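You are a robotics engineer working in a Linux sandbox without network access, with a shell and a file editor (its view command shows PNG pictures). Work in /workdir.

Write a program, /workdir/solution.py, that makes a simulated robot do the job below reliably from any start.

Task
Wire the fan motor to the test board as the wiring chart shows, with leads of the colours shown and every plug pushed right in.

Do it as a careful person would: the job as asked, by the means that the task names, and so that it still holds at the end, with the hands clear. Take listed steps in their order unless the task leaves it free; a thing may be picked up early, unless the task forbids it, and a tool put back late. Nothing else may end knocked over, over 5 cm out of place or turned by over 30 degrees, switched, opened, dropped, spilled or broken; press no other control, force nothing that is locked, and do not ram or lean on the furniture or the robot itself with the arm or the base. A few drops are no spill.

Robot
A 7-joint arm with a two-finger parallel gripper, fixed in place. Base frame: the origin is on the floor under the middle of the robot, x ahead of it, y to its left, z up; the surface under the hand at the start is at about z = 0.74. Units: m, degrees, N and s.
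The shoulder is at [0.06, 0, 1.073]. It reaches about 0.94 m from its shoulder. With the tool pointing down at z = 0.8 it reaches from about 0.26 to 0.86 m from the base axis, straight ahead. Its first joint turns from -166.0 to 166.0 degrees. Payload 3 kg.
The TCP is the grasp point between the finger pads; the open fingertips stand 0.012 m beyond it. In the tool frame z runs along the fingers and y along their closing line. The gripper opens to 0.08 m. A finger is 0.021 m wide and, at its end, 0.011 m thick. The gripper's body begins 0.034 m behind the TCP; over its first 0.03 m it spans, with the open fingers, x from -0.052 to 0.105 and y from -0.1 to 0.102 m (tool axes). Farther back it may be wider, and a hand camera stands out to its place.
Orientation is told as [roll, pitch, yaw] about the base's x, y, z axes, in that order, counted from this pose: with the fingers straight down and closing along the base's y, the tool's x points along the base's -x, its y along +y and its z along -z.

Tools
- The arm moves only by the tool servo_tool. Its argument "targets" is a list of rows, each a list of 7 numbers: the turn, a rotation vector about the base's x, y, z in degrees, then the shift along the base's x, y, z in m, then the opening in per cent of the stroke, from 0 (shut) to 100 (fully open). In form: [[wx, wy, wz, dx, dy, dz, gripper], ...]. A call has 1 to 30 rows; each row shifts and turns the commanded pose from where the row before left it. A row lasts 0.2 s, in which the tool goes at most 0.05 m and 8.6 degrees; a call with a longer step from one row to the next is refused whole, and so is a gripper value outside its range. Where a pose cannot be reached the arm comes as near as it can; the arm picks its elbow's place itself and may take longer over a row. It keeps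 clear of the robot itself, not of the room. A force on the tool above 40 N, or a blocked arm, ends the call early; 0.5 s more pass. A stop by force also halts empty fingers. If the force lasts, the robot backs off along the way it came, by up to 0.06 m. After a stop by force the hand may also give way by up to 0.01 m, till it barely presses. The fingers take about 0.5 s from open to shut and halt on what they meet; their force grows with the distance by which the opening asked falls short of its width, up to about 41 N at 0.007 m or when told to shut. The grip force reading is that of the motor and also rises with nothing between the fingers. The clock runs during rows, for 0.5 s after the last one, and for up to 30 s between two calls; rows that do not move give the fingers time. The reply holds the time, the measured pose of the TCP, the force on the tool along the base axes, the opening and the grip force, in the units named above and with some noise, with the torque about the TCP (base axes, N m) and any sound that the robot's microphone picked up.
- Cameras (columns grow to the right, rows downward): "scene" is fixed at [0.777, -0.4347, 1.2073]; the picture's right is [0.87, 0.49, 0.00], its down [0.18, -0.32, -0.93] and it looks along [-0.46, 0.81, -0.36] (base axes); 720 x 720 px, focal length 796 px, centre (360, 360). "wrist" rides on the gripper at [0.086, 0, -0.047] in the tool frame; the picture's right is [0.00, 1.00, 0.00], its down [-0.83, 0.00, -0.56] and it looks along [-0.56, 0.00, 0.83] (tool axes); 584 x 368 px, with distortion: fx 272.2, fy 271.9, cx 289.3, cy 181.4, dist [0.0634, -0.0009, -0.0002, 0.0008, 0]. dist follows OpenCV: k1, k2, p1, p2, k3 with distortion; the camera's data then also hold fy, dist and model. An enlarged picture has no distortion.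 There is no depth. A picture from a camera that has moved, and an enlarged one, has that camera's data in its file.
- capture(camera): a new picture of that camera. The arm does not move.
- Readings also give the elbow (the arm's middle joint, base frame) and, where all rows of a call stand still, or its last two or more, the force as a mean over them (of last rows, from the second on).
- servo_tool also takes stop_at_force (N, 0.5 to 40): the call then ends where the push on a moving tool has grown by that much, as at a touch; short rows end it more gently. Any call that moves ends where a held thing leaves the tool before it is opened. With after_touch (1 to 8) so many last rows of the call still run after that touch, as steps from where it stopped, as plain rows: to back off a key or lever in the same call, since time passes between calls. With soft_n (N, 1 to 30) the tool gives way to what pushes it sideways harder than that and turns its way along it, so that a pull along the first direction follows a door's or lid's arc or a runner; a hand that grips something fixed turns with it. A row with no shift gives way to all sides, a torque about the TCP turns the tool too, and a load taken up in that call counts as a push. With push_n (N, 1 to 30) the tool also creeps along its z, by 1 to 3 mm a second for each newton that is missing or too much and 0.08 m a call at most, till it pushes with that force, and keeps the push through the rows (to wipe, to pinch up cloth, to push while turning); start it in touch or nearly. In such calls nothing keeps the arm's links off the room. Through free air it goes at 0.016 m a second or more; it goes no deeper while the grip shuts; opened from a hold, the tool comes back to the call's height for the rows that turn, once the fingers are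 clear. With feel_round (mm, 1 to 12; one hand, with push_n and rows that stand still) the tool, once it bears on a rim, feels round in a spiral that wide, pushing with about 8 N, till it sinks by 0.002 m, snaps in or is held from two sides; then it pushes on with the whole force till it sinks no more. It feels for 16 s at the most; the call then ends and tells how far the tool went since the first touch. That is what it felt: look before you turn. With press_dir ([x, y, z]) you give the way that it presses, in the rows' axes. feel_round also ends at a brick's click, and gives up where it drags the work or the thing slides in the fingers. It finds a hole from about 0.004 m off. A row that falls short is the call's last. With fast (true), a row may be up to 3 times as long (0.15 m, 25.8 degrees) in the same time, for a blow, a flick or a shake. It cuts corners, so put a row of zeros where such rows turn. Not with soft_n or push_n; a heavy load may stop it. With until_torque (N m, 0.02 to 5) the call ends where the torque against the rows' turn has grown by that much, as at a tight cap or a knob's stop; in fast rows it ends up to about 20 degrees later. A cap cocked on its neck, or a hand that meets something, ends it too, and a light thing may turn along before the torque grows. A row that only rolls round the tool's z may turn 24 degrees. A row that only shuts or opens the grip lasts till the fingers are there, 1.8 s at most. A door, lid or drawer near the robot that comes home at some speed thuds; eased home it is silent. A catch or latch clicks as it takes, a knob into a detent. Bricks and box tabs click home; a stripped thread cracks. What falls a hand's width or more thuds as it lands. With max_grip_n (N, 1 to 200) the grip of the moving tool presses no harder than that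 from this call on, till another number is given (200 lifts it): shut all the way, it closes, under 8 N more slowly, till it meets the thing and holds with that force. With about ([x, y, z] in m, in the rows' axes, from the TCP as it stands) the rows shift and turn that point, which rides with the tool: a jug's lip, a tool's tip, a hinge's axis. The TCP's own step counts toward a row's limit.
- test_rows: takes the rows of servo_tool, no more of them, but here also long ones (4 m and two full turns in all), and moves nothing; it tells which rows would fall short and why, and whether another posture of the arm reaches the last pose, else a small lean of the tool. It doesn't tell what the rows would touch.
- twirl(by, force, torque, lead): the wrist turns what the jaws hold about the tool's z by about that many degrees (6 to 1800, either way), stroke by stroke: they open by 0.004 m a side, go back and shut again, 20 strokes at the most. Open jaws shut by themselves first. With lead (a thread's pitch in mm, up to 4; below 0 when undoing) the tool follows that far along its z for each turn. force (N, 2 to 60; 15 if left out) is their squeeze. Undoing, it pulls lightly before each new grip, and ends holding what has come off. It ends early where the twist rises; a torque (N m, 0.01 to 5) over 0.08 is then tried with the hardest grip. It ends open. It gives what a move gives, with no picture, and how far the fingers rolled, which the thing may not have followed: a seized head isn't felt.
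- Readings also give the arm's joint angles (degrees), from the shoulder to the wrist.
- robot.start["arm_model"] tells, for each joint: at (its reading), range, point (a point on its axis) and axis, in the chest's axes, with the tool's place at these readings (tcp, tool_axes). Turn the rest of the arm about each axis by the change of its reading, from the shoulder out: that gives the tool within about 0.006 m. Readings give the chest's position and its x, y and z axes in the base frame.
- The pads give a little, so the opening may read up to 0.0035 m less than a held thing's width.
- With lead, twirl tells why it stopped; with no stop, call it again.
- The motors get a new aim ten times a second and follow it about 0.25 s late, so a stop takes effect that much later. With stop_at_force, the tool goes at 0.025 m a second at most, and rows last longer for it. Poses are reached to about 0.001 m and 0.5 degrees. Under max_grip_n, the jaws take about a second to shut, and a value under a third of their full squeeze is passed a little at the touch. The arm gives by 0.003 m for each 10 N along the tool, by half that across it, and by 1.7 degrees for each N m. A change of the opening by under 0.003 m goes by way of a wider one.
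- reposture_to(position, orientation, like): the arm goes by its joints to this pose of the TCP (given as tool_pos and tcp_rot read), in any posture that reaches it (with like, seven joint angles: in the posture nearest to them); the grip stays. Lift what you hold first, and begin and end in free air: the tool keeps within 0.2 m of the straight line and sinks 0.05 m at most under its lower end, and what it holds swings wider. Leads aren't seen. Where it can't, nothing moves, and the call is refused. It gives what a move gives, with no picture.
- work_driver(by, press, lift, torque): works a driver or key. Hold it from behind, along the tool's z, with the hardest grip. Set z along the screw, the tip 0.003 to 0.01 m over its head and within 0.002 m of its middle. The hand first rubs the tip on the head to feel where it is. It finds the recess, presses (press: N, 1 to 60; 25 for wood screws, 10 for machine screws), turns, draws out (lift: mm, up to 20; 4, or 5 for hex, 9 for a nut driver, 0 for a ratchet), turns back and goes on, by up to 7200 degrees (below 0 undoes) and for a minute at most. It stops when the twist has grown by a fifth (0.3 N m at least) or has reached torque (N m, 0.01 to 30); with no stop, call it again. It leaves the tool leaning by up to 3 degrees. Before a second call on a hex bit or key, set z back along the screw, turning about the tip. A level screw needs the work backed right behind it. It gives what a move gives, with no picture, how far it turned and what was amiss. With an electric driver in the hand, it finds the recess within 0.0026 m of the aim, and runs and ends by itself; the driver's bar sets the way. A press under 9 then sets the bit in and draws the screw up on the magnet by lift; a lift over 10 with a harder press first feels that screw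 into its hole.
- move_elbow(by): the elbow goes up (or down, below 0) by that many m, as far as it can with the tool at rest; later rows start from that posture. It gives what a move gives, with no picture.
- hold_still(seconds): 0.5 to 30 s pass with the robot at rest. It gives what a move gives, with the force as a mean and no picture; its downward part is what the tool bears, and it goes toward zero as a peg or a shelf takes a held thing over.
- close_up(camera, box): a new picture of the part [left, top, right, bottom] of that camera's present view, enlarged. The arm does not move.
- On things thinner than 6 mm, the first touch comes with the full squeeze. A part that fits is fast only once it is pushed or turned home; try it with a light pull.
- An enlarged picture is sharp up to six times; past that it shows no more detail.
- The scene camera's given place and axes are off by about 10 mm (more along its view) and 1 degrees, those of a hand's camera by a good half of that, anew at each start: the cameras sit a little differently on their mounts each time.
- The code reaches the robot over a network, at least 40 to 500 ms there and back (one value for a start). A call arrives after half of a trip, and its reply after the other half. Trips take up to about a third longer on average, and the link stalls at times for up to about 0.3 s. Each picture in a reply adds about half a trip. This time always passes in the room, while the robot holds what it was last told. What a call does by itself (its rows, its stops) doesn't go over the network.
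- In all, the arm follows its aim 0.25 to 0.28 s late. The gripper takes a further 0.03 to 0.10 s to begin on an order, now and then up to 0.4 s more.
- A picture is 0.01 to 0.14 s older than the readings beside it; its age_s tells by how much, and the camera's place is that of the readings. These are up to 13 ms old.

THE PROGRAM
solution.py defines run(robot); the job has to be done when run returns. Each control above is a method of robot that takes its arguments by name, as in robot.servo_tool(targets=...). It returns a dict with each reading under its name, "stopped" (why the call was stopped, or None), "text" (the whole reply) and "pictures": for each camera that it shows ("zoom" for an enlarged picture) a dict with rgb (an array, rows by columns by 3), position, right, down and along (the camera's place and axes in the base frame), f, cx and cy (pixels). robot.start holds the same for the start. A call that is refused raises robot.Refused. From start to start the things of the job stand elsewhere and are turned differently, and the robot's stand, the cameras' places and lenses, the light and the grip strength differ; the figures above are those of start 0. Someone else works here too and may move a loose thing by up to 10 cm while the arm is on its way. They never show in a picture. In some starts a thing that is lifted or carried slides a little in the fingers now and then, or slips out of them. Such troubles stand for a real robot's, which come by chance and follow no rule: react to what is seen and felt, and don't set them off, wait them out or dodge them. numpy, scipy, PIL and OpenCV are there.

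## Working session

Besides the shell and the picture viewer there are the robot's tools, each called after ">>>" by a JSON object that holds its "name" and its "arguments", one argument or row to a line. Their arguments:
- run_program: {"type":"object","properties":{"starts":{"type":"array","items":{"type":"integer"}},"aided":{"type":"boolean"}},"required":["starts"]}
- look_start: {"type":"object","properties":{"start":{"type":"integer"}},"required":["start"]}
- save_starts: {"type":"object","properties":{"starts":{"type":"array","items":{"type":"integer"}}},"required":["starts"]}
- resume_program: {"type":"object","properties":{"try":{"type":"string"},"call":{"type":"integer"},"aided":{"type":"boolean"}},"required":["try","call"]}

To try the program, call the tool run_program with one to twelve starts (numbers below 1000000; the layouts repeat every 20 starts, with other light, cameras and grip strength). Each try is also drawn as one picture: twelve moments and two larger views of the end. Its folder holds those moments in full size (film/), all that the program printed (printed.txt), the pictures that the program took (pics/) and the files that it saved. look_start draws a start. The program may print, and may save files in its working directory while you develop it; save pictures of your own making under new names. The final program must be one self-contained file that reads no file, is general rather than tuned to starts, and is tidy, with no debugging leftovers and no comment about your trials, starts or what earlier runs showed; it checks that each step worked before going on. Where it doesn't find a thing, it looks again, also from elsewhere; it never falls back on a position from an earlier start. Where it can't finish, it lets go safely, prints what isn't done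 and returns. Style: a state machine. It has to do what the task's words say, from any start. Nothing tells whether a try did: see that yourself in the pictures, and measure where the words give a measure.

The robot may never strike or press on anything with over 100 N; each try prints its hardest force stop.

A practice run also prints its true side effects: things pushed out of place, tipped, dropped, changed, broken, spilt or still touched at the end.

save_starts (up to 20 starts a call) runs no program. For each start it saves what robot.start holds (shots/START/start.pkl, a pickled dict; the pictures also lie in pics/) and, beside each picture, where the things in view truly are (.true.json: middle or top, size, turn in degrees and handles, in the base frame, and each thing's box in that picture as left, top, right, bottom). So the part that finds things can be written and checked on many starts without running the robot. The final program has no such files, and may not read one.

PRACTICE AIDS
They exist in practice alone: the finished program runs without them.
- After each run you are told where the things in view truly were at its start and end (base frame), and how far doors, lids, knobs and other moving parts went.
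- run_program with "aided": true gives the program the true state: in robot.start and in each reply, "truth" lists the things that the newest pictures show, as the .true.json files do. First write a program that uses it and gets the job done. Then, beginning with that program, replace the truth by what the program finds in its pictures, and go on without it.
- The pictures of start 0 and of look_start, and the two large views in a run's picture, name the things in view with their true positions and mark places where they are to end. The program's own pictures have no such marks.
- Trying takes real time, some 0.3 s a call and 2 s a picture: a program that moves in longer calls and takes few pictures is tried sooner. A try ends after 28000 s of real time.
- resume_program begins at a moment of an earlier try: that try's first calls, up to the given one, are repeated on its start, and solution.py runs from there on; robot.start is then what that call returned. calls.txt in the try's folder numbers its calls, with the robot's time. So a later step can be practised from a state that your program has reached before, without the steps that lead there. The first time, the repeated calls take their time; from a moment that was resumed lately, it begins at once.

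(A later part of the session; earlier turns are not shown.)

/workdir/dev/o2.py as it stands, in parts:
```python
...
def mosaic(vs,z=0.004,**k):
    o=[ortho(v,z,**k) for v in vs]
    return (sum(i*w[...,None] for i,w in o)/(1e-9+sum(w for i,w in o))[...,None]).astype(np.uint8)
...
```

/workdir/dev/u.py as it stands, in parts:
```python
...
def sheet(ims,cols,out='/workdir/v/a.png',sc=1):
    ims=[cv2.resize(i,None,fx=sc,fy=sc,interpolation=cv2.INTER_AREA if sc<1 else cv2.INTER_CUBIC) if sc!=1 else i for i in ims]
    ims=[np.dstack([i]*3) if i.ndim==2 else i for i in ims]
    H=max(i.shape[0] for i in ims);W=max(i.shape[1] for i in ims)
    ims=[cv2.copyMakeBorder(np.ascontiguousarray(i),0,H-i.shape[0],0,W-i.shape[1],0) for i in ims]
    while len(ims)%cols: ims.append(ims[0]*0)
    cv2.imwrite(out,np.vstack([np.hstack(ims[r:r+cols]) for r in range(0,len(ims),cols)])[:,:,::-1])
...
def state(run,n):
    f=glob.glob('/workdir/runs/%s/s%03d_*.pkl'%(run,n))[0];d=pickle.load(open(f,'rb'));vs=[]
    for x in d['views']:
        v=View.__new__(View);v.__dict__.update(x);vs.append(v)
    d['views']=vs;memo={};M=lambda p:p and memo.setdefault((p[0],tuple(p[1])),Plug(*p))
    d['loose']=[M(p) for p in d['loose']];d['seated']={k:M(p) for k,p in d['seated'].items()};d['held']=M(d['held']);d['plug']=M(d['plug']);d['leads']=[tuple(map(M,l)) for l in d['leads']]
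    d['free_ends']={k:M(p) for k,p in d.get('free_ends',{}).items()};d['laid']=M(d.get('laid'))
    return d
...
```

View /workdir/runs/013_start120/film.png

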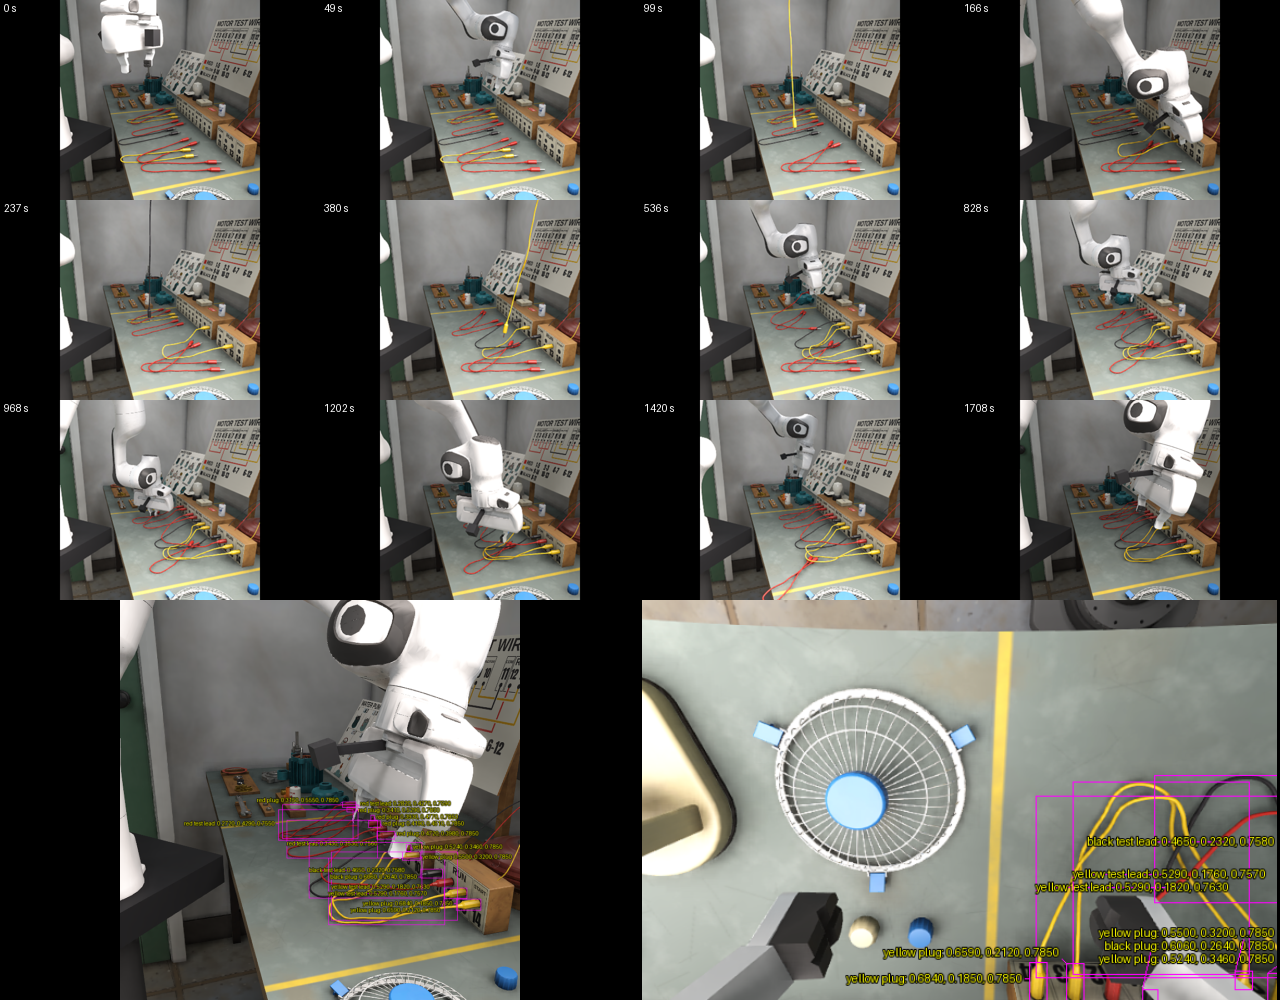

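```bash
cd /workdir; python3 dev/sm.py runs/013_start121 runs/013_start122 runs/013_start123 | cut -c1-260; cat runs/013_start120/printed.txt | head; ls runs/013_start120 | head -30
```

```text
##### runs/013_start121 == 142 withdraw t=1152 real=1838 16
5  red [-99 -326 6] yaw -5 -> (4, 7) cost 0.00 gap 0.024 [0 -6 -5] [-102.2 -325.9 14 ] entry [-1 0 14]  land 7 [-148. -124.    6.] 16 0.17 d-4.1 d-0.3S  ends [22. 22. 22. 22. 22. 22. 22.] [33.1 32.2 25.1 31.9 32.4 36.1 36.4]  B4(-113,-116,6;40)
15  red [-113 -116 6] yaw 40 -> (4, 7) cost 0.08 gap 0.024 [0 -6 40] [-115.6 -118.4 14 ] entry [-1 -1 14] d-5.2 d-0.7S
24  yellow [-135 -415 6] yaw -17 -> (10, 13) cost 0.00 gap 0.024 [0 -6 -17] [-138.1 -414.2 14 ] entry [-1 0 14]  land 13 [-134. -346.    6.] 23 0.01 d-6.0 d-0.9S  ends [ 5.8 22.  22. ] [ 8.8 35.4 35.1]  B10(-106,-323,6;69)
34  yellow [-107 -323 6] yaw 69 -> (10, 13) cost 1.34 gap 0.027 [0 -6 61] [-109.7 -331 14 ] entry [-1 -1 14] plug in 0.7 d-4.4 d-1.2S
43  black [-98 -283 6] yaw -12 -> (8, 11) cost 0.00 gap 0.024 [0 -6 -12] [-101.2 -282.6 14 ] entry [-1 0 14]  land 11 [-136. -274.    6.] 23 0.01 d-4.2 d-0.6S  B8(-96,-250,6;34)
53  black [-97 -251 6] yaw 34 -> (8, 11) cost 0.04 gap 0.024 [0 -6 34] [-99.4 -252.8 14 ] entry [-1 -1 14] d-3.5 d0.1S
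62  red [-47 -551 6] yaw -1 -> (6, 12) cost 0.17 gap 0.024 [0 -11 -1] [-51.2 -550.8 14.8] entry [-3 0 14]  land 6 [-132. -326.    6.] -23 0.49 d-16.6 d0.1F d0.1S  ends [22.   7.6 22.  22.  22. ] [35.6  8.2 35.3 33.8 33.1]  B12(-133,-330,6;-23)
72  red [-134 -330 6] yaw -24 -> (6, 12) cost 0.01 gap 0.024 [0 -6 -24] [-136.6 -329 14 ] entry [-1 1 14] d-15.9 d-0.6F d-0.6S
81  yellow [-64 -41 6] yaw 5 -> (9, 14) cost 0.00 gap 0.024 [0 -6 5] [-67.6 -41.2 14 ] entry [-1 0 14]  land 14 [-158. -464.    6.] 10 0.82 d-4.0 d-0.4S  B9(-120,-466,6;21)
91  yellow [-120 -466 6] yaw 21 -> (9, 14) cost 0.29 gap 0.024 [0 -6 21] [-123.2 -467.3 14 ] entry [0 -3 14] d-6.6 d-1.5S
100  red [-123 4 6] yaw -29 -> (2, 3) cost 0.02 gap 0.024 [0 -6 -29] [-126.2 5.9 14 ] entry [-1 1 14] | not down between the cables.
104  red [-141 -28 6] yaw -26 -> (2, 3) cost 0.24 gap 0.027 [0 -6 -34] [-143.9 -26.7 14 ] entry [-1 1 14]  land 3 [-140.  -16.    6.] 10 0.13 d-3.9 d-0.2S  ends [ 4.9 22.  22. ] [ 7.9 33.6 34.1]  B2(-105,-9,6;13)
114  red [-105 -10 6] yaw 14 -> (2, 3) cost 2.54 gap 0.034 [0 -16 38] [-110 -12.1 15.4] entry [-3 -2 14] d-6.3 d-1.7S
123  red [-76 -163 6] yaw 2 -> (1, 5) cost 0.09 gap 0.024 [0 -6 2] [-79.6 -163.3 14 ] entry [-1 0 14]  land 5 [-142.  -14.    6.] 22 0.17 d-5.8 d-0.9S  B1(-105,0,6;38)
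133  red [-106 1 6] yaw 39 -> (1, 5) cost 0.35 gap 0.027 [0 -6 47] [-108.2 -1.5 14 ] entry [-1 -1 14] d-16.2 d-1.2F d-1.2S
END 14 1r0.0(0.0) 2r0.8(-0.6) 3r0.8(-0.6) 4r0.7(-0.6) 5r0.7(-0.6) 6r0.7(-0.7) 7r0.7(-0.8) 8b0.3(-2.3) 9y0.7(-0.5) 10y0.8(-0.1) 11b0.3(-2.5) 12r0.8(-0.7) 13y0.7(-0.7) 14y0.0(0.0)
##### runs/013_start122 == 138 withdraw t=1266 real=1930 15
5  red [-102 -317 6] yaw 2 -> (4, 7) cost 0.00 gap 0.024 [0 -6 2] [-105.4 -317.1 14 ] entry [-1 0 14]  land 4 [-160. -228.    6.] -19 0.27 d-16.3 d-0.1F d-0.3S  ends [18.9  7.3  6.2 22.  22.  22.  22. ] [29.6 18.4  9.5 34.9 35.  35.4 35.3]  B7(-137,-261,8;-26)
15  red [-137 -261 9] yaw -26 -> (4, 7) cost 0.63 gap 0.024 [0 7 -26] [-138.7 -260.3 17.3] entry [1 -1 14] d-21.9 d-11.9F d-10.5 d-5.2S
24  yellow [-165 -398 6] yaw 3 -> (10, 13) cost 0.00 gap 0.024 [0 -6 3] [-168.5 -398.4 14 ] entry [-1 0 14]  land 13 [-134. -352.    6.] 22 0.02 d-3.6 d-0.1S  ends [22. 22. 22.] [25.5 35.5 35.2]  B10(-105,-318,6;52)
34  yellow [-106 -319 6] yaw 52 -> (10, 13) cost 0.93 gap 0.024 [0 -6 52] [-110.8 -325.2 14 ] entry [-1 -1 14] plug in 0.7 d-4.9 d-1.3S
43  black [-61 -279 6] yaw 10 -> (8, 11) cost 0.00 gap 0.024 [0 -6 10] [-64.6 -279.1 14 ] entry [-1 0 14]  land 11 [-136. -274.    6.] 22 0.01 d-3.9 d-0.4S  B8(-98,-253,6;34)
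53  black [-98 -254 6] yaw 35 -> (8, 11) cost 0.05 gap 0.024 [0 -6 35] [-101 -255.4 14 ] entry [-1 -1 14] d-18.4 d-1.7F d-1.7S
62  red [-50 -156 6] yaw -2 -> (6, 12) cost 0.00 gap 0.024 [0 -6 -2] [-53.1 -155.4 14 ] entry [-1 0 14]  land 12 [-126. -304.    6.] 23 0.61 d-3.3 d-0.0S  ends [22.   9.1 22.  22.  22. ] [35.5 12.2 35.8 34.  34.5]  B6(-93,-287,6;47)
72  red [-93 -288 6] yaw 47 -> (6, 12) cost 0.94 gap 0.027 [0 -11 39] [-96.3 -290.8 14.8] entry [2 -6 14] d-5.2 d-1.5S
81  yellow [-62 -76 6] yaw 9 -> (9, 14) cost 0.01 gap 0.024 [0 -6 9] [-65.1 -76.5 14 ] entry [-1 0 14]  land 14 [-168. -450.    6.] 12 0.67 d-4.6 d-0.9S  B9(-137,-457,6;6)
91  yellow [-137 -458 6] yaw 6 -> (9, 14) cost 0.56 gap 0.024 [0 -6 6] [-140.7 -457.9 14 ] entry [0 -9 14] d-16.2 d-0.3F d-0.3S
100  red [-49 2 6] yaw -10 -> (1, 5) cost 0.17 gap 0.024 [0 -11 -10] [-53 3.1 14.8] entry [-3 0 14]  land 5 [-140.  -22.    6.] 21 0.02 d-4.0 d-0.8S  ends [22.   5.2 22. ] [36.6  8.3 36.8]  B1(-105,-11,6;29)
110  red [-105 -12 6] yaw 30 -> (1, 5) cost 0.93 gap 0.031 [0 -6 46] [-108.1 -13.6 14 ] entry [-1 -1 14] d-7.1 d-3.8S
119  red [-79 -525 6] yaw 20 -> (2, 3) cost 0.74 gap 0.024 [0 -6 20] [-82.6 -526.3 14 ] entry [-6 -5 14]  land 3 [-176.  -12.    6.] 11 0.34 d-5.1 d-0.6S  B2(-146,-16,6;9)
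129  red [-147 -17 6] yaw 9 -> (2, 3) cost 0.49 gap 0.027 [0 -11 17] [-151 -17.6 14.8] entry [-3 -1 14] d-5.7 d-1.6S
END 14 1r0.8(-0.5) 2r0.0(0.0) 3r0.8(-1.0) 4r0.8(-1.0) 5r0.7(-0.6) 6r0.7(-0.3) 7r0.6(-1.0) 8b0.0(0.0) 9y0.7(-0.1) 10y0.7(-0.2) 11b0.3(-1.1) 12r0.6(-0.7) 13y0.0(0.0) 14y0.5(-0.4)
##### runs/013_start123 == 151 withdraw t=1298 real=2074 17
5  black [-63 -243 6] yaw -5 -> (8, 11) cost 0.00 gap 0.024 [0 -6 -5] [-66.5 -242.9 14 ] entry [-1 0 14]  land 11 [-118. -262.    6.] 24 0.1 d-4.0 d-0.5S  B8(-88,-230,6;33)
15  black [-89 -230 6] yaw 33 -> (8, 11) cost 0.40 gap 0.024 [0 -6 33] [-92 -232.4 17.2] entry [-1 -1 11] d-3.4 d0.5S
24  yellow [-110 -132 6] yaw -1 -> (9, 14) cost 0.00 gap 0.024 [0 -6 -1] [-113.7 -132.3 14 ] entry [-1 0 14]  land 9 [ -86. -466.    6.] -27 1.06 d-6.3 d-0.8S  ends [22.  22.   6.7] [32.1 31.1 10.4]  B14(-38,-471,6;-28)
34  yellow [-38 -472 6] yaw -28 -> (9, 14) cost 3.17 gap 0.034 [0 -16 -4] [-47.4 -468.1 15.4] entry [-4 0 14] plug in 0.7 d-7.6 d-4.2S
43  red [-56 -50 6] yaw 9 -> (2, 3) cost 0.00 gap 0.024 [0 -6 9] [-59.5 -50.4 14 ] entry [-1 0 14]  land 2 [-136. -110.    6.] -12 0.06 d-4.6 d0.3S  ends [22. 22. 22. 22. 22. 22. 22.] [36.4 25.  34.9 32.9 32.2 36.1 34.6]  B3(-104,-121,6;-32)
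53  red [-105 -122 6] yaw -32 -> (2, 3) cost 0.03 gap 0.024 [0 -6 -32] [-107.5 -120.1 14 ] entry [-1 1 14] d-4.1 d-0.6S
62  red [-61 -168 6] yaw -3 -> (4, 7) cost 0.00 gap 0.024 [0 -6 -3] [-64.3 -167.6 14 ] entry [-1 0 14]  land 7 [-140. -110.    6.] 19 0.0 d-17.1 d-5.2F d-0.8S  ends [22.  22.   5.2 22.  22. ] [36.4 35.   8.2 36.1 34.6]  B4(-110,-90,6;73)
72  red [-110 -91 6] yaw 73 -> (4, 7) cost 0.77 gap 0.027 [0 -6 65] [-111.4 -94.1 14 ] entry [-1 -1 14] d-4.4 d-1.0S
81  red [-67 -364 6] yaw -15 -> (1, 5) cost 0.18 gap 0.024 [0 -11 -15] [-70.8 -362.6 14.8] entry [-3 1 14]  land 1 [-138. -128.    6.] -21 0.46 d-4.1 d0.0S  ends [22. 22. 22.] [36.3 36.  26. ]  B5(-114,-179,6;-48)
91  red [-115 -180 6] yaw -49 -> (1, 5) cost 1.53 gap 0.017 [0 -6 -49] [-117.4 -177.2 17.2] entry [6 7 11] d-2.1 d0.5S
100  yellow [-153 -408 6] yaw 15 -> (10, 13) cost 0.09 gap 0.024 [0 -6 15] [-156.6 -409 14 ] entry [-1 0 14] | the lead caught on something.
107  yellow [-156 -314 6] yaw 3 -> (10, 13) cost 0.77 gap 0.020 [0 -6 3] [-159.5 -314.3 14 ] entry [-2 9 14]  land 13 [ -90. -346.    6.] 23 0.4 d-3.3 d-0.2S  B10(-62,-318,6;51)
117  yellow [-63 -319 6] yaw 51 -> (10, 13) cost 3.88 gap 0.016 [0 -6 51] [-128.7 -401.7 13.4] entry [-1 -1 11] draw clear 3.66  B10(-96,-355,6;65)
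123  yellow [-97 -356 6] yaw 66 -> (10, 13) cost 2.06 gap 0.034 [0 -11 42] [-99 -359.2 14.8] entry [-2 -2 14] d-4.9 d-1.8S
132  red [-140 -546 6] yaw -19 -> (6, 12) cost 0.00 gap 0.024 [0 -6 -19] [-143.3 -544.7 14 ] entry [-1 0 14]  land 12 [-112. -296.    6.] 25 0.98 d-5.7 d-1.0S  B6(-68,-303,6;13)
142  red [-68 -303 6] yaw 14 -> (6, 12) cost 1.84 gap 0.024 [0 -6 14] [-71.4 -304.2 14 ] entry [-17 14 14] d-5.4 d-0.2S
END 14 1r0.0(0.0) 2r0.8(-0.0) 3r0.8(-0.1) 4r0.8(-0.1) 5r0.7(-0.1) 6r0.7(-0.3) 7r0.7(-2.7) 8b0.5(-1.6) 9y0.7(-0.7) 10y0.7(-0.6) 11b0.4(-0.6) 12r0.8(-1.1) 13y0.7(-0.9) 14y0.0(0.0)
calls.txt
film
film.png
log.txt
pics
printed.txt
s002_read_chart.pkl
s003_find_neighbours.pkl
s004_survey.pkl
s006_approach.pkl
s010_lay.pkl
s014_survey.pkl
s016_approach.pkl
s023_survey.pkl
s025_approach.pkl
s029_lay.pkl
s033_survey.pkl
s035_approach.pkl
s042_survey.pkl
s044_approach.pkl
s048_lay.pkl
s052_survey.pkl
s054_approach.pkl
s061_survey.pkl
s063_approach.pkl
s067_lay.pkl
s071_survey.pkl
s073_approach.pkl
s080_survey.pkl
s082_approach.pkl
```

```bash
cd /workdir; cat dev/lg.sh; grep -n "force" runs/013_start123/log.txt | grep -v "grown" | cut -c1-220 | head -20; grep -n -i "force" runs/013_start123/calls.txt | grep -v stop_at | head -5 | cut -c1-300; head -30 runs/013_start123/calls.txt | cut -c1-200
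```

```text
#!/bin/bash
# lg.sh run from to
awk -v a=$2 -v b=$3 '/^== /{n=$2} n>=a&&n<=b' /workdir/runs/$1/log.txt | sed 's/stopped in row/STOP/; s/: the force on the tool changed.*//; s/  */ /g; s/\[ /[/g' | cut -c1-${4:-170}
33:   t137 p [ -20.6 -412.5   52.7] aim-p [-0.   1.  -0.3] [-0.1 -5.9 -0.3] F [ 2.9  1.6 -0.5] op 0.0106 41.3  stopped in row 6: the force on the tool changed by as much as was aske
37:   t140 p [ -17.1 -412.4   52.5] aim-p [-0.  -0.1  0.2] [-0.1 -5.8 -0.3] F [-2.1  0.5  1.5] op 0.0106 41.6 snap stopped in row 8: the force on the tool changed by as much as was aske
65:   t196 p [ -20.1 -259.6   55.6] aim-p [-0.1  1.8  1.2] [-0.1 -5.7 -0.2] F [ 3.3 -0.6 -0.6] op 0.0106 41.6  stopped in row 6: the force on the tool changed by as much as was aske
69:   t200 p [ -16.2 -259.6   55.7] aim-p [ 0.   0.  -0.1] [-0.  -5.6 -0.1] F [-3.1  1.8  0.6] op 0.0106 41.8 snap stopped in row 8: the force on the tool changed by as much as was aske
104:   t292 p [ -22.6 -296.4   51.7] aim-p [-0.  -0.6  1. ] [-0.2 -5.8 -0.3] F [ 2.8 -0.4 -0.3] op 0.0106 42.2  stopped in row 6: the force on the tool changed by as much as was aske
108:   t296 p [ -17.1 -296.7   51.9] aim-p [-0.   0.3 -0.2] [ 0.4 -5.8  0. ] F [ 1.1 -2.3 -0.7] op 0.0106 42.4 snap stopped in row 8: the force on the tool changed by as much as was aske
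127:   t338 p [ -47.5 -468.7   17.4] aim-p [ 0.1 -0.4 -0. ] [  0.3 -16.   -4.5] F [-0.6 -0.1  1.7] op 0.0338 0.0  stopped in row 7: the force on the tool changed by as much as was aske
139:   t358 p [ -30.2 -523.4   56.6] aim-p [-0.  -0.4 -0.4] [ -0.1 -16.   -0.4] F [ 6.  -1.9 -0.6] op 0.0109 42.7  stopped in row 5: the force on the tool changed by as much as was aske
143:   t362 p [ -26.7 -523.4   56.3] aim-p [0.  0.1 0.3] [  0.1 -15.9  -0.3] F [ 0.4 -0.4 -0.4] op 0.0109 43.1 snap stopped in row 8: the force on the tool changed by as much as was aske
178:   t451 p [-21.3 -37.4  53.7] aim-p [-0.1  0.6 -1.6] [ 0.1 -6.  -0.1] F [ 1.3 -0.4 -0.3] op 0.0109 42.1  stopped in row 6: the force on the tool changed by as much as was aske
182:   t455 p [-16.4 -37.7  53.7] aim-p [-0.   0.2  0. ] [ 0.1 -5.9  0. ] F [-0.8 -0.6 -0.3] op 0.0109 41.8 snap stopped in row 8: the force on the tool changed by as much as was aske
211:   t512 p [-21.3 -74.6  52.5] aim-p [-0.   0.1 -0.5] [-0.1 -6.1  0. ] F [ 4.8 -2.1 -2.1] op 0.0106 42.0  stopped in row 6: the force on the tool changed by as much as was aske
215:   t516 p [-17.7 -74.4  52.7] aim-p [ 0.  -0.2 -0.2] [-0.2 -5.7  0. ] F [-1.5 -0.1  1. ] op 0.0106 42.7 snap stopped in row 8: the force on the tool changed by as much as was aske
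249:   t607 p [ -34.  -220.8   54.6] aim-p [-0.3 -1.6 -2.4] [-0.1 -5.5  0.1] F [-1.7  0.4 -0.3] op 0.0107 41.9  stopped in row 4: the force on the tool changed by as much as was aske
254:   t616 p [ -17.6 -222.9   52.2] aim-p [-0.   0.4 -0.2] [ 0.6 -4.3  0.1] F [ 0.2 -1.3  0.1] op 0.0107 42.1 snap stopped in row 7: the force on the tool changed by as much as was aske
284:   t673 p [ -21.2 -111.3   52.2] aim-p [-0.   0.2  1. ] [-0.  -6.3 -0.2] F [ 4.8  0.3 -1.3] op 0.0108 42.3  stopped in row 6: the force on the tool changed by as much as was aske
288:   t677 p [ -17.7 -111.7   52. ] aim-p [-0.   0.4  0.2] [ 0.  -6.2 -0.2] F [ 0.5 -0.9 -1.6] op 0.0108 41.7 snap stopped in row 8: the force on the tool changed by as much as was aske
323:   t767 p [-21.4  -0.6  53.9] aim-p [-0.  -0.4  0.5] [ -0.3 -11.2  -0.2] F [ 2.4 -1.1  0.1] op 0.011 42.2  stopped in row 6: the force on the tool changed by as much as was aske
327:   t771 p [-17.2  -0.3  54.2] aim-p [ 0.  -0.3 -0.3] [ -0.6 -10.9  -0.4] F [-2.1 -2.9  1.4] op 0.011 42.2 snap stopped in row 8: the force on the tool changed by as much as was aske
348:   t812 p [-127.1 -186.7   18.3] aim-p [0. 0. 0.] [ -1.9  -5.2 -49.7] F [ 1.1 -0.8  2.7] op 0.0106 42.3  stopped in row 2: the force on the tool passed its limit at 60 N (the 
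1 2.8 s servo_tool
2 3.0 s close_up
3 3.5 s close_up
4 6.1 s servo_tool
5 6.4 s close_up
6 6.8 s close_up
7 8.8 s servo_tool
8 9.1 s close_up
9 9.5 s close_up
10 12.2 s servo_tool
11 12.5 s close_up
12 15.0 s servo_tool
13 15.3 s close_up
14 17.6 s servo_tool
15 17.9 s close_up
16 20.2 s servo_tool
17 20.5 s close_up
18 23.0 s servo_tool
19 23.3 s close_up
20 26.5 s servo_tool
21 26.7 s close_up
22 29.1 s servo_tool
23 29.4 s close_up
24 32.8 s servo_tool
25 33.1 s close_up
26 35.8 s servo_tool
27 36.0 s close_up
28 39.9 s servo_tool
29 40.2 s close_up
30 42.1 s servo_tool
```

```bash
cd /workdir; dev/lg.sh 013_start120 173 182 330 | head -90
```

```text
== 173 choose t=1470 real=2430
 red [-216. -473. 6.] yaw 16 -> (1, 5) cost 1.09 gap 0.020 [0. -6. 24.] [-219.7 -474.6 17.2] entry [-1. -0. 11.] plug in 0.0
== 174 approach t=1470 real=2433
!! # SHORT time: 1480.7 tool_pos: [0.4949, 0.0671, 0.8423] tcp_rot: [0.0, -5.8, 69.5] force: [0.0, -0.3, -0.6] mean force: [0.33, -0.76, -0.04] torque: [0.01, 0.01, -0.02] opening: 0.0797 grasp_force: 0.2 joint angles: [120.7, -19.8, -120.0, 149.0, -32.6, 22.0, -40.1] elbow: [0.1968, -0.0889, 1.3565] joints al
 t1481 p [-226.7 -472.5 102.5] aim-p [0. 0. 0.] [0. -5.8 24.5] F [-0.3 -0.8 -0. ] op 0.0797 0.2 
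== 175 reach t=1481 real=2440
 t1483 p [-220.9 -474. 79.5] aim-p [0.2 -1.1 -1.5] [-0.1 -6.3 24.3] F [0.2 -0.3 -0.3] op 0.0 22.8 
 t1485 p [-219.2 -476.6 27.7] aim-p [-1.3 0.4 -1.3] [-0.1 -6.3 24.3] F [-0. -0.3 0.3] op 0.0 23.2 
 t1486 p [-219.5 -476.8 27.6] aim-p [-1. 0.6 -1.2] [-0.1 -6.3 24.3] F [-0.2 0.2 -0.2] op 0.02 0.0 
 t1487 p [-219.8 -475.6 27.7] aim-p [-0.8 0.9 -1.3] [-0.1 -6.3 24.3] F [0.1 -0.1 0.2] op 0.02 0.0 
 t1489 p [-219.8 -475.3 18.2] aim-p [-0.6 1.5 -2.3] [-0.1 -6.3 24.3] F [-0.1 -1.3 1.9] op 0.02 0.1 
== 176 take t=1489 real=2447
 t1490 p [-219.6 -474. 18.2] aim-p [-0.9 0.2 -2.3] [-0.1 -6.3 24.3] F [0.1 -0.1 0.2] op 0.0106 40.2 
== 177 lift t=1490 real=2450
 t1491 p [-218.3 -474. 37.7] aim-p [-2.2 0.3 -1.8] [-0.1 -6.3 24.3] F [-0.5 -0.2 0.1] op 0.0106 39.7 
 t1496 p [-219. -473.6 122.5] aim-p [-1.5 -0.1 -2.5] [-0. 27.9 24.3] F [-0.4 0. -1.5] op 0.0106 40.1 
 t1504 p [-218.3 -475.3 322.3] aim-p [-2.2 1.5 -2.3] [-0.2 27.9 12.3] F [-0.4 -0.1 -1.4] op 0.0106 40.0 
 t1513 p [-219.3 -475.4 532.7] aim-p [-1.1 1.6 -2.7] [-0.1 -12.3 -0.1] F [-0.1 0.5 -0.3] op 0.0106 39.9 
== 178 lay t=1513 real=2497
 t1517 p [-188. -125.1 552.1] aim-p [-2. 1.1 -2.1] [0. 9.7 -0.1] F [-0.4 -0.8 0.5] op 0.0106 40.0 
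 t1521 p [-188.9 -25. 553.2] aim-p [-1.1 1. -3.2] [0.1 9.7 -0.2] F [0. 0.4 -0.6] op 0.0106 40.0 
!! # land 1 [-110. -154. 6.] -25 0.19
 t1524 p [-37.9 -167.8 542.2] aim-p [-1.9 0.8 -2.2] [-0.2 -6.3 -0.3] F [-0.3 0.3 -0.3] op 0.0106 39.1 
!! # SHORT time: 1528.1 tool_pos: [0.2915, 0.371, 1.1119] tcp_rot: [-0.2, -6.2, 44.7] force: [-0.1, 0.5, -0.5] torque: [0.04, 0.01, 0.01] opening: 0.0106 grasp_force: 39.9 joint angles: [134.2, 98.9, -127.6, 131.3, 75.1, 119.1, -42.2] elbow: [-0.1155, 0.2741, 1.0735] out of reach, approached as far as the arm 
 t1528 p [-155.6 -113.8 372.1] aim-p [0. 0. 0.] [-0.2 -6.2 -0.3] F [0.3 0.4 -0.5] op 0.0106 39.9 
!! # SHORT time: 1528.9 tool_pos: [0.2918, 0.3712, 1.112] tcp_rot: [-0.2, -6.2, 44.7] force: [0.7, -0.1, -0.2] torque: [0.0, 0.02, 0.03] opening: 0.0106 grasp_force: 39.9 joint angles: [134.3, 98.8, -127.6, 131.2, 75.0, 119.0, -42.2] elbow: [-0.1157, 0.2757, 1.0728] out of reach, approached as far as the arm c
 t1529 p [-155.2 -113.9 372.2] aim-p [0. 0. 0.] [-0.2 -6.2 -0.3] F [0.4 -0.6 -0.2] op 0.0106 39.9 
== 179 insert t=1529 real=2530
!! # SHORT time: 1529.7 tool_pos: [0.2918, 0.3712, 1.112] tcp_rot: [-0.2, -6.2, 44.7] force: [0.3, -0.5, -0.4] torque: [-0.02, 0.03, 0.0] opening: 0.0106 grasp_force: 39.9 joint angles: [134.3, 98.8, -127.6, 131.2, 75.0, 119.0, -42.2] elbow: [-0.1157, 0.2757, 1.0728] out of reach, approached as far as the arm 
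 t1530 p [-155.2 -113.9 372.2] aim-p [0. 0. 0.] [-0.2 -6.2 -0.3] F [-0.1 -0.6 -0.4] op 0.0106 39.9 
!! # SHORT time: 1530.5 tool_pos: [0.2918, 0.3712, 1.112] tcp_rot: [-0.2, -6.2, 44.7] force: [0.6, 0.2, 0.2] torque: [0.03, 0.0, 0.03] opening: 0.0106 grasp_force: 40.3 joint angles: [134.3, 98.8, -127.6, 131.2, 75.0, 119.0, -42.2] elbow: [-0.1157, 0.2757, 1.0728] out of reach, approached as far as the arm can
 t1530 p [-155.2 -113.9 372.2] aim-p [0. 0. 0.] [-0.2 -6.2 -0.3] F [0.6 -0.3 0.2] op 0.0106 40.3 
!! Setback: the plug did not get to socket 1.
== 180 put_down t=1530 real=2534
!! # SHORT time: 1534.7 tool_pos: [0.2918, 0.3712, 1.112] tcp_rot: [-0.2, -6.2, 44.7] force: [-0.2, -0.3, 0.2] torque: [-0.01, -0.03, 0.01] opening: 0.0106 grasp_force: 40.2 joint angles: [134.3, 98.8, -127.6, 131.2, 75.0, 119.0, -42.2] elbow: [-0.1157, 0.2757, 1.0728] out of reach, approached as far as the ar
 t1535 p [-155.2 -113.9 372.2] aim-p [0. 0. 0.] [-0.2 -6.2 -0.3] F [-0.4 -0.1 0.2] op 0.0106 40.2 
!! # SHORT time: 1535.5 tool_pos: [0.2918, 0.3712, 1.112] tcp_rot: [-0.2, -6.2, 44.7] force: [0.1, 0.1, -0.9] torque: [-0.01, 0.02, -0.03] opening: 0.0106 grasp_force: 40.2 joint angles: [134.3, 98.8, -127.6, 131.2, 75.0, 119.0, -42.2] elbow: [-0.1157, 0.2757, 1.0728] out of reach, approached as far as the arm
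 t1536 p [-155.2 -113.9 372.2] aim-p [0. 0. 0.] [-0.2 -6.2 -0.3] F [0.1 -0. -0.9] op 0.0106 40.2 
!! # SHORT time: 1536.3 tool_pos: [0.2918, 0.3712, 1.112] tcp_rot: [-0.2, -6.2, 44.7] force: [-0.5, 0.3, 0.4] torque: [-0.01, -0.03, -0.01] opening: 0.0106 grasp_force: 39.7 joint angles: [134.3, 98.8, -127.6, 131.2, 75.0, 119.0, -42.2] elbow: [-0.1157, 0.2757, 1.0728] out of reach, approached as far as the ar
 t1536 p [-155.2 -113.9 372.2] aim-p [0. 0. 0.] [-0.2 -6.2 -0.3] F [-0.1 0.6 0.4] op 0.0106 39.7 
 t1537 p [-155.2 -113.9 372.2] aim-p [0. 0. 0.] [-0.2 -6.2 -0.3] F [-0.3 0. 0.2] op 0.0236 0.0 thud 
== 181 survey t=1537 real=2551
!! # SHORT time: 1538.5 tool_pos: [0.2918, 0.3712, 1.112] tcp_rot: [-0.2, -6.2, 44.7] force: [0.4, -0.2, 0.5] torque: [0.02, -0.03, -0.01] opening: 0.0797 grasp_force: 0.0 joint angles: [134.3, 98.8, -127.6, 131.2, 75.0, 119.0, -42.2] elbow: [-0.1138, 0.2729, 1.073] out of reach, approached as far as the arm c
 t1538 p [-155.2 -113.9 372.2] aim-p [0. 0. 0.] [-0.2 -6.2 -0.3] F [0.1 -0.4 0.5] op 0.0797 0.0 
 r0.88(-169,-85,9;-97) r0.83(-82,-174,6;-19)
== 182 choose t=1551 real=2580
 red [-83. -175. 6.] yaw -20 -> (1, 5) cost 0.49 gap 0.024 [0. -6. -20.] [-86.1 -173.5 14. ] entry [-0. 3. 14.] plug in 0.0
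```

```bash
cd /workdir; dev/lg.sh 013_start123 90 99 260 | head -60; echo; dev/lg.sh 013_start123 100 106 200 | head -50
```

```text
== 90 survey t=775 real=1181
!! # ends [22. 22. 22.] [36.3 36. 26. ]
 r0.89(-139,-545,6;-10) r0.79(-128,-507,6;-14) r0.59(-114,-179,6;-48) y0.89(-153,-408,6;14) y0.83(-139,-445,6;15)
!! # B5(-114,-179,6;-48)
== 91 choose t=794 real=1206
 red [-115. -180. 6.] yaw -49 -> (1, 5) cost 1.53 gap 0.017 [-0. -6. -49.] [-117.4 -177.2 17.2] entry [6. 7. 11.] plug in 0.0
== 92 approach t=794 real=1207
 t801 p [-110.3 -168.2 104.9] aim-p [-1.1 -2.2 0.1] [-0.1 -5.9 -48.3] F [0.4 0.6 -0.1] op 0.0804 0.0 
== 93 reach t=801 real=1215
 t803 p [-110.5 -168.4 78.2] aim-p [-0.9 -2. -0.2] [-0.1 -5.9 -48.7] F [0.2 0.2 0. ] op 0.0001 32.9 
 t806 p [-111.9 -170.4 27.2] aim-p [-0.4 -2. 0.7] [-0.1 -5.9 -48.7] F [-0.5 0.4 -0.7] op 0.0001 32.3 
 t807 p [-116.9 -177.4 28.8] aim-p [-1. -1.8 0. ] [0. -5.9 -48.8] F [0.1 -0.6 -0.3] op 0.0001 32.5 
 t808 p [-117. -177.3 28.6] aim-p [-0.8 -2. 0.2] [-0.1 -5.9 -48.7] F [0.3 -0.2 -0.1] op 0.017 0.1 
 t810 p [-116.6 -177.3 17.3] aim-p [-1.6 -1.8 0.2] [-0.1 -5.9 -48.7] F [1.8 0.4 1.2] op 0.017 0.0 
== 94 take t=810 real=1226
 t812 p [-127.1 -186.7 18.3] aim-p [0. 0. 0.] [-1.9 -5.2 -49.7] F [1.1 -0.8 2.7] op 0.0106 42.3 STOP 2: the force on the tool passed its limit at 60 N (the 
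== 95 carry t=812 real=1232
 t813 p [-127.9 -186.6 37.9] aim-p [0.8 -0.1 0.4] [-2.1 -5.2 -49.9] F [0.5 -0.9 0.5] op 0.0106 41.2 
 t817 p [-126.8 -186.7 123.9] aim-p [-0.2 -0.1 0.3] [-2.1 -5.2 -49.9] F [0.4 0.1 -0.3] op 0.0106 41.9 
 t820 p [-126.5 -147.4 124.7] aim-p [-0.5 -0.6 -0.5] [0.1 -5.1 -0.5] F [-0.6 -0.1 -1.1] op 0.0106 41.4 
 t824 p [-45.9 -147.3 84.7] aim-p [-0.7 -0.7 0.1] [0.1 -5.1 -0.1] F [0.6 -0.1 -1.2] op 0.0106 41.9 
== 96 insert t=824 real=1260
 t826 p [-45.4 -147.4 56.4] aim-p [-1.2 -0.6 0.4] [0.1 -5.1 -0.1] F [0.2 0.5 0. ] op 0.0106 42.7 
 t827 p [-38.4 -147.7 56.9] aim-p [-1.2 -0.3 -0.1] [0.1 -5.1 -0.1] F [0.4 0.4 0.5] op 0.0106 42.3 
 t829 p [-17.6 -148.5 55.6] aim-p [0. 0.2 1.2] [0.1 -4.9 -0.1] F [4.5 0.7 -2.7] op 0.0106 42.9 STOP 6
!! depth -0.0020671920036728513
== 97 push_home t=829 real=1270
 t830 p [-17.7 -148.5 55.5] aim-p [0.1 0.1 0.1] [0.1 -5. 0. ] F [3.7 2.3 -1.1] op 0.0106 41.7 
 t833 p [-14.9 -148.6 55.6] aim-p [-0. 0.1 0. ] [-0. -4.5 -0.1] F [-0.6 1.2 0. ] op 0.0106 41.9 snap STOP 8
!! depth 0.0005364050297783166 snap
== 98 release t=833 real=1275
 t834 p [-14.9 -148.5 55.5] aim-p [-0.1 -0.1 0.1] [0. -4.5 -0.2] F [-5.1 -1.9 2.8] op 0.0106 41.8 
 t836 p [-14.8 -148.6 55.6] aim-p [-0.1 0. 0. ] [-0. -4.5 -0.1] F [-0. -0.2 0.1] op 0.0218 0.1 
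 t837 p [-26.7 -148. 103.8] aim-p [-0.2 -0.6 1.8] [-0. -4.5 -0.1] F [0.6 -0.5 -0.5] op 0.0218 0.1 
== 99 survey t=837 real=1277
 r0.89(-139,-545,6;-10) r0.79(-128,-507,6;-15) y0.89(-153,-408,6;14) y0.82(-139,-445,6;15)

== 100 choose t=856 real=1301
 yellow [-153. -408. 6.] yaw 15 -> (10, 13) cost 0.09 gap 0.024 [-0. -6. 15.] [-156.6 -409. 14. ] entry [-1. -0. 14.] plug in 0.0
== 101 approach t=856 real=1302
 t863 p [-156.1 -408.8 106.3] aim-p [-2. -0.5 -1.3] [-0.2 -5.9 14.2] F [-0.2 0.6 -0. ] op 0.0801 0.1 
== 102 reach t=863 real=1307
 t865 p [-156.6 -408.5 78.8] aim-p [-1.5 -0.9 -0.8] [-0.3 -6. 14.2] F [0.2 -0.2 -0.6] op 0.0 32.1 
 t868 p [-158.7 -410.4 27.7] aim-p [-0.8 0.2 -0.4] [-0.2 -6. 14.2] F [0.6 0.7 0.3] op 0.0 32.3 
 t869 p [-158.7 -410.3 27.6] aim-p [-0.8 0. -0.3] [-0.2 -6. 14.2] F [-0.3 -0.1 0.2] op 0.024 0.0 
 t871 p [-157.6 -409.4 27.5] aim-p [-0.5 0.1 -0.2] [-0.2 -6. 14.2] F [1.1 0.4 -0.2] op 0.024 0.1 
 t873 p [-157.1 -408.2 13.9] aim-p [-0. -0.6 0. ] [-0.2 -6. 14.2] F [-0.1 0.6 -0.5] op 0.024 0.1 
== 103 take t=873 real=1319
 t874 p [-157.1 -408.2 13.8] aim-p [0. -0.7 0.1] [-0.2 -6. 14.2] F [0.1 0.2 -0.1] op 0.0108 42.3 
== 104 lift t=874 real=1321
 t876 p [-157.3 -408.6 34.5] aim-p [0.2 -0.3 -0.6] [-0.3 -6. 14.2] F [-0.4 0.4 -0.6] op 0.0108 41.4 
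 t881 p [-157.2 -407.4 119.8] aim-p [0.1 -1.5 0.2] [-0.4 28.2 14.3] F [0.4 -0.5 -0.9] op 0.0107 42.0 
 t883 p [-156. -408. 145.5] aim-p [0. 0. 0.] [-0.6 27.8 13.2] F [2.7 0.4 -2.3] op 0.0107 42.0 STOP 3
 t884 p [-155.4 -408. 149.6] aim-p [0. 0. 0.] [-0.6 27.8 13. ] F [3.9 1.6 -3.3] op 0.0107 42.2 STOP 1
 t886 p [-155.1 -407.9 151.6] aim-p [0. 0. 0.] [0. 28. 13.3] F [5.2 1.2 -4.3] op 0.0107 42.0 STOP 1
!! Setback: the lead caught on something.
== 105 put_down t=886 real=1357
 t890 p [-157. -408.2 121.3] aim-p [1.8 0.3 -1.3] [0.1 28.1 13.4] F [0.6 0.1 -0.7] op 0.0107 41.5 
 t894 p [-160.1 -319.7 121.9] aim-p [0.1 1.8 -1.9] [-0.3 -6.2 -0.3] F [2.5 -3.3 -1.9] op 0.0107 42.2 
 t899 p [-160.4 -318.4 16.7] aim-p [0.4 0.5 -1.6] [-0.2 -6. -0.2] F [1.2 -0.8 -0.3] op 0.0107 42.1 
 t900 p [-160.1 -318.5 16.1] aim-p [0.1 0.6 -1. ] [-0.1 -6. -0.3] F [1.4 -0.5 0.4] op 0.0239 0.0 
== 106 survey t=900 real=1406
 r0.89(-128,-506,6;-16) r0.89(-139,-545,6;-11) y0.88(-139,-445,6;20) y0.84(-156,-314,6;2)
```

```bash
cd /workdir; cat dev/ch.py dev/u.py dev/o2.py | head -150; python3 - <<'E'
import pickle
s=pickle.load(open('/workdir/shots/0/start.pkl','rb'))
print(s.keys()); 
import pprint; pprint.pprint(s['arm_model'],width=200)
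E
```

```text
from u import *
import time
class J(Job):
    def __init__(s,d):
        s.__dict__.update(d);s.tried=[];s.wires=[Wire(w[0],tuple(w[1:])) for w in d['wires']];discount_tape(s.views)
def show(r,n):
    j=J(state(r,n));t=time.time();j.choose();g=j.grip
    print(r,n,'%.1fs'%(time.time()-t),j.plug.colour,(j.plug.middle*1000).round(),round(bearing(j.plug.axis)),j.wire,'%.2f'%g.cost,g.hold.purpose,g.hold.cost,Rotation.from_matrix(g.pose[1]@TOOL_DOWN).as_euler('xyz',degrees=True).round(),(g.pose[0]*1000).round(1),'%.3f'%g.gap,((g.entry[0]-g.pose[0])*1000).round())
    return j
import sys,json,glob,pickle,os,cv2,numpy as np
np.set_printoptions(precision=4,suppress=True,linewidth=200)
def load_src(*skip):
    g={'__name__':'sol'}
    for f in sorted(glob.glob('/workdir/src/*.py')):
        exec(compile(open(f).read(),f,'exec'),g)
    return g
globals().update({k:v for k,v in load_src().items() if not k.startswith('__')})
def pic(f):
    d=json.load(open(f[:-4]+'.json'));d={k:(np.array(v) if isinstance(v,list) else v) for k,v in d.items()}
    d['rgb']=cv2.imread(f)[:,:,::-1].copy();return d
def board_of(run):
    for l in open(run+'/printed.txt'):
        if l.startswith('board ['):
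            import re;o,y,m=re.match(r"board (\[.*?\]) (\S+) (\[.*?\])",l).groups();o,y,m=eval(o),eval(y),eval(m);return Frame(o,y),np.array(m)
def view(f,fr=None,m=None):
    if fr is None:
        b=board_of(os.path.dirname(os.path.dirname(f)));fr,m=b if b else (Frame(),np.zeros(6))
    return View(pic(f),fr,m)
def sheet(ims,cols,out='/workdir/v/a.png',sc=1):
    ims=[cv2.resize(i,None,fx=sc,fy=sc,interpolation=cv2.INTER_AREA if sc<1 else cv2.INTER_CUBIC) if sc!=1 else i for i in ims]
    ims=[np.dstack([i]*3) if i.ndim==2 else i for i in ims]
    H=max(i.shape[0] for i in ims);W=max(i.shape[1] for i in ims)
    ims=[cv2.copyMakeBorder(np.ascontiguousarray(i),0,H-i.shape[0],0,W-i.shape[1],0) for i in ims]
    while len(ims)%cols: ims.append(ims[0]*0)
    cv2.imwrite(out,np.vstack([np.hstack(ims[r:r+cols]) for r in range(0,len(ims),cols)])[:,:,::-1])
def data(run):
    d=pickle.load(open(run+'/data.pkl','rb'));vs=[]
    for x in d['views']:
        v=View.__new__(View);v.__dict__.update(x);vs.append(v)
    d['views']=vs;return d
def truth_plugs(n,d):
    out={}
    for cam in ('scene','wrist'):
        for t in json.load(open('/workdir/shots/%d/pics/000_%s.true.json'%(n%20,cam)))['things']:
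            if t['name'].endswith(' plug'):
                p=d['axes'].T@(np.array(t['centre'])-d['origin']);yaw=wrap(90+t['yaw']-np.degrees(np.arctan2(d['axes'][1,0],d['axes'][0,0])))
                out[tuple(t['centre'])]=(t['name'].split()[0],p,yaw)
    return list(out.values())
def state(run,n):
    f=glob.glob('/workdir/runs/%s/s%03d_*.pkl'%(run,n))[0];d=pickle.load(open(f,'rb'));vs=[]
    for x in d['views']:
        v=View.__new__(View);v.__dict__.update(x);vs.append(v)
    d['views']=vs;memo={};M=lambda p:p and memo.setdefault((p[0],tuple(p[1])),Plug(*p))
    d['loose']=[M(p) for p in d['loose']];d['seated']={k:M(p) for k,p in d['seated'].items()};d['held']=M(d['held']);d['plug']=M(d['plug']);d['leads']=[tuple(map(M,l)) for l in d['leads']]
    d['free_ends']={k:M(p) for k,p in d.get('free_ends',{}).items()};d['laid']=M(d.get('laid'))
    return d
def topx(P):return np.round(np.stack([(.22-P[...,1])/.00125,(.03-P[...,0])/.00125],-1)).astype(np.int32)
def dots(im,P,zmax=.08):
    P=P[np.argsort(P[:,2])];q=topx(P);ok=(q>=0).all(1)&(q[:,0]<im.shape[1])&(q[:,1]<im.shape[0])
    if ok.any():im[q[ok,1],q[ok,0]]=cv2.applyColorMap((P[ok,2]/zmax*255).clip(0,255).astype(np.uint8)[:,None],cv2.COLORMAP_JET)[:,0,::-1]
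    return im
from u import *
def ortho(v,z,x0=0.03,x1=-0.36,y0=0.22,y1=-0.76,s=0.00125):
    H=v.homography(np.array([x0,y0,z]),np.array([0,-s,0]),np.array([-s,0,0]))
    n=(int((y0-y1)/s),int((x0-x1)/s))
    im=cv2.warpPerspective(v.rgb,H,n,flags=cv2.INTER_LINEAR|cv2.WARP_INVERSE_MAP)
    ok=np.ones(v.rgb.shape[:2],np.uint8);ok[275:]=0
    m=cv2.warpPerspective(ok,H,n,flags=cv2.INTER_NEAREST|cv2.WARP_INVERSE_MAP)
    Y=y0-s*np.arange(n[0])[None];X=x0-s*np.arange(n[1])[:,None]
    w=m/(1e-3+(Y-v.position[1])**2+0*X)**4
    return im,w
def mosaic(vs,z=0.004,**k):
    o=[ortho(v,z,**k) for v in vs]
    return (sum(i*w[...,None] for i,w in o)/(1e-9+sum(w for i,w in o))[...,None]).astype(np.uint8)
if __name__=='__main__':
  ims=[]
  for r in ['008_start%d'%i for i in range(12,20)]:
    im=mosaic(data('../runs/'+r)['views'][:7])
    cv2.putText(im,r,(3,14),0,.5,(255,0,255),1);ims.append(im)
  sheet(ims,2)
dict_keys(['stopped', 'text', 'time', 'tool_pos', 'tcp_rot', 'force', 'torque', 'opening', 'grasp_force', 'joint angles', 'elbow', 'chest position', 'chest axes', 'pictures', 'arm_model'])
{'at': [53.98, -20.0, 1.69, 126.55, 0.61, 73.45, 55.41],
 'axis': [[0.0, 0.0, 1.0], [-0.8088, 0.588, 0.0], [-0.2011, -0.2767, 0.9397], [-0.8248, 0.5653, -0.0101], [0.5443, 0.7891, -0.2849], [-0.8232, 0.5678, 0.0], [0.0, 0.0, -1.0]],
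 'point': [[0.06, 0.0, 0.0], [0.06, 0.0, 0.0], [-0.0036, -0.0874, 0.2969], [0.04, -0.0233, 0.3251], [0.2617, 0.2995, 0.2948], [0.2617, 0.2995, 0.2948], [0.3116, 0.372, 0.1878]],
 'range': [[-164.0, 164.0], [-99.0, 99.0], [-164.0, 164.0], [6.0, 174.0], [-164.0, 164.0], [-33.0, 179.0], [-209.0, 119.0]],
 'slides': [False, False, False, False, False, False, False],
 'tcp': [0.3116, 0.372, 0.0878],
 'tool_axes': [[-1.0, 0.0001, 0.0], [0.0001, 1.0, 0.0], [0.0, 0.0, -1.0]]}
```

```bash
cd /workdir; dev/r <<'E'
from o2 import *
d=state('013_start123',90);a=state('013_start123',92)
im=mosaic(d['views'],y0=-0.05,y1=-0.32,x0=0.02,x1=-0.25,s=0.0005)
sheet([im,a['views'][0].rgb],2)
E
```

```text
(no output)
```

View /workdir/v/a.png

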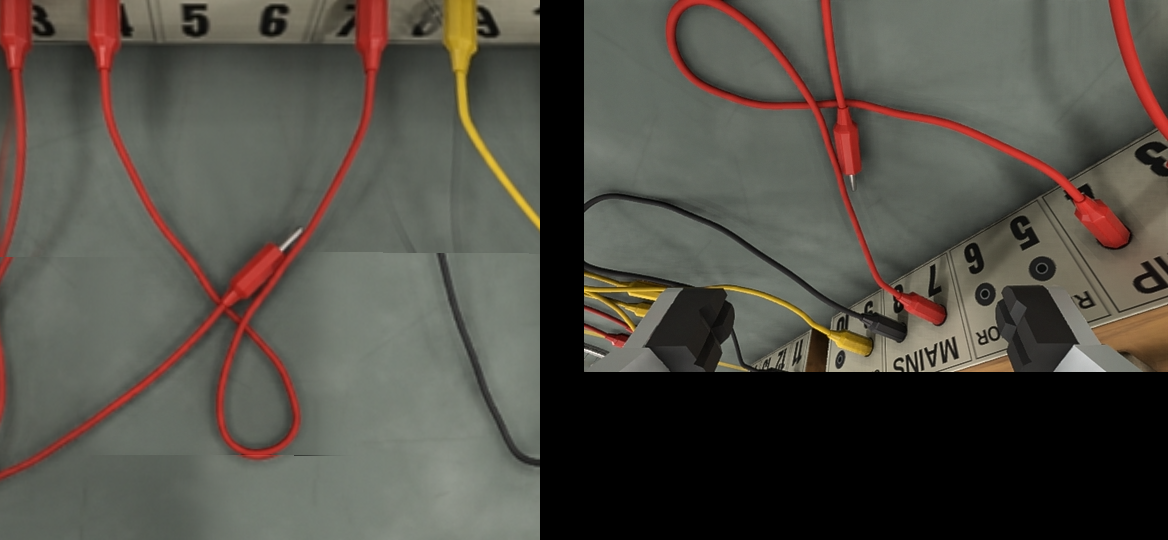

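```bash
cd /workdir; dev/r <<'E'
from o2 import *
ims=[]
for n in (130,136,142,148,154,160,166,172):
    d=state('013_start120',n)
    im=mosaic(d['views'],y0=-0.27,y1=-0.62,x0=0.02,x1=-0.37,s=0.0009)
    cv2.putText(im,str(n),(3,14),0,.5,(255,0,255),1);ims.append(im)
sheet(ims,4)
E
grep -A2 -E "^== (130|136|142|148|154|160|166|172) " runs/013_start120/log.txt | grep "^ " | cut -c1-200
```

```text
    r0.73(-89,-365,6;42) r0.73(-77,-385,8;12)
    r0.74(-77,-385,7;12) r0.71(-89,-365,6;42)
    r0.76(-94,-385,6;17) r0.71(-99,-369,6;38)
    r0.56(-142,-400,6;39) r0.53(-120,-402,6;24)
    r0.87(-159,-427,6;30) r0.67(-180,-425,6;43)
    r0.65(-175,-449,6;26) r0.58(-194,-442,6;41)
    r0.72(-188,-454,6;35) r0.71(-199,-444,6;48)
    r0.82(-216,-473,6;16) r0.75(-204,-438,6;45)
```

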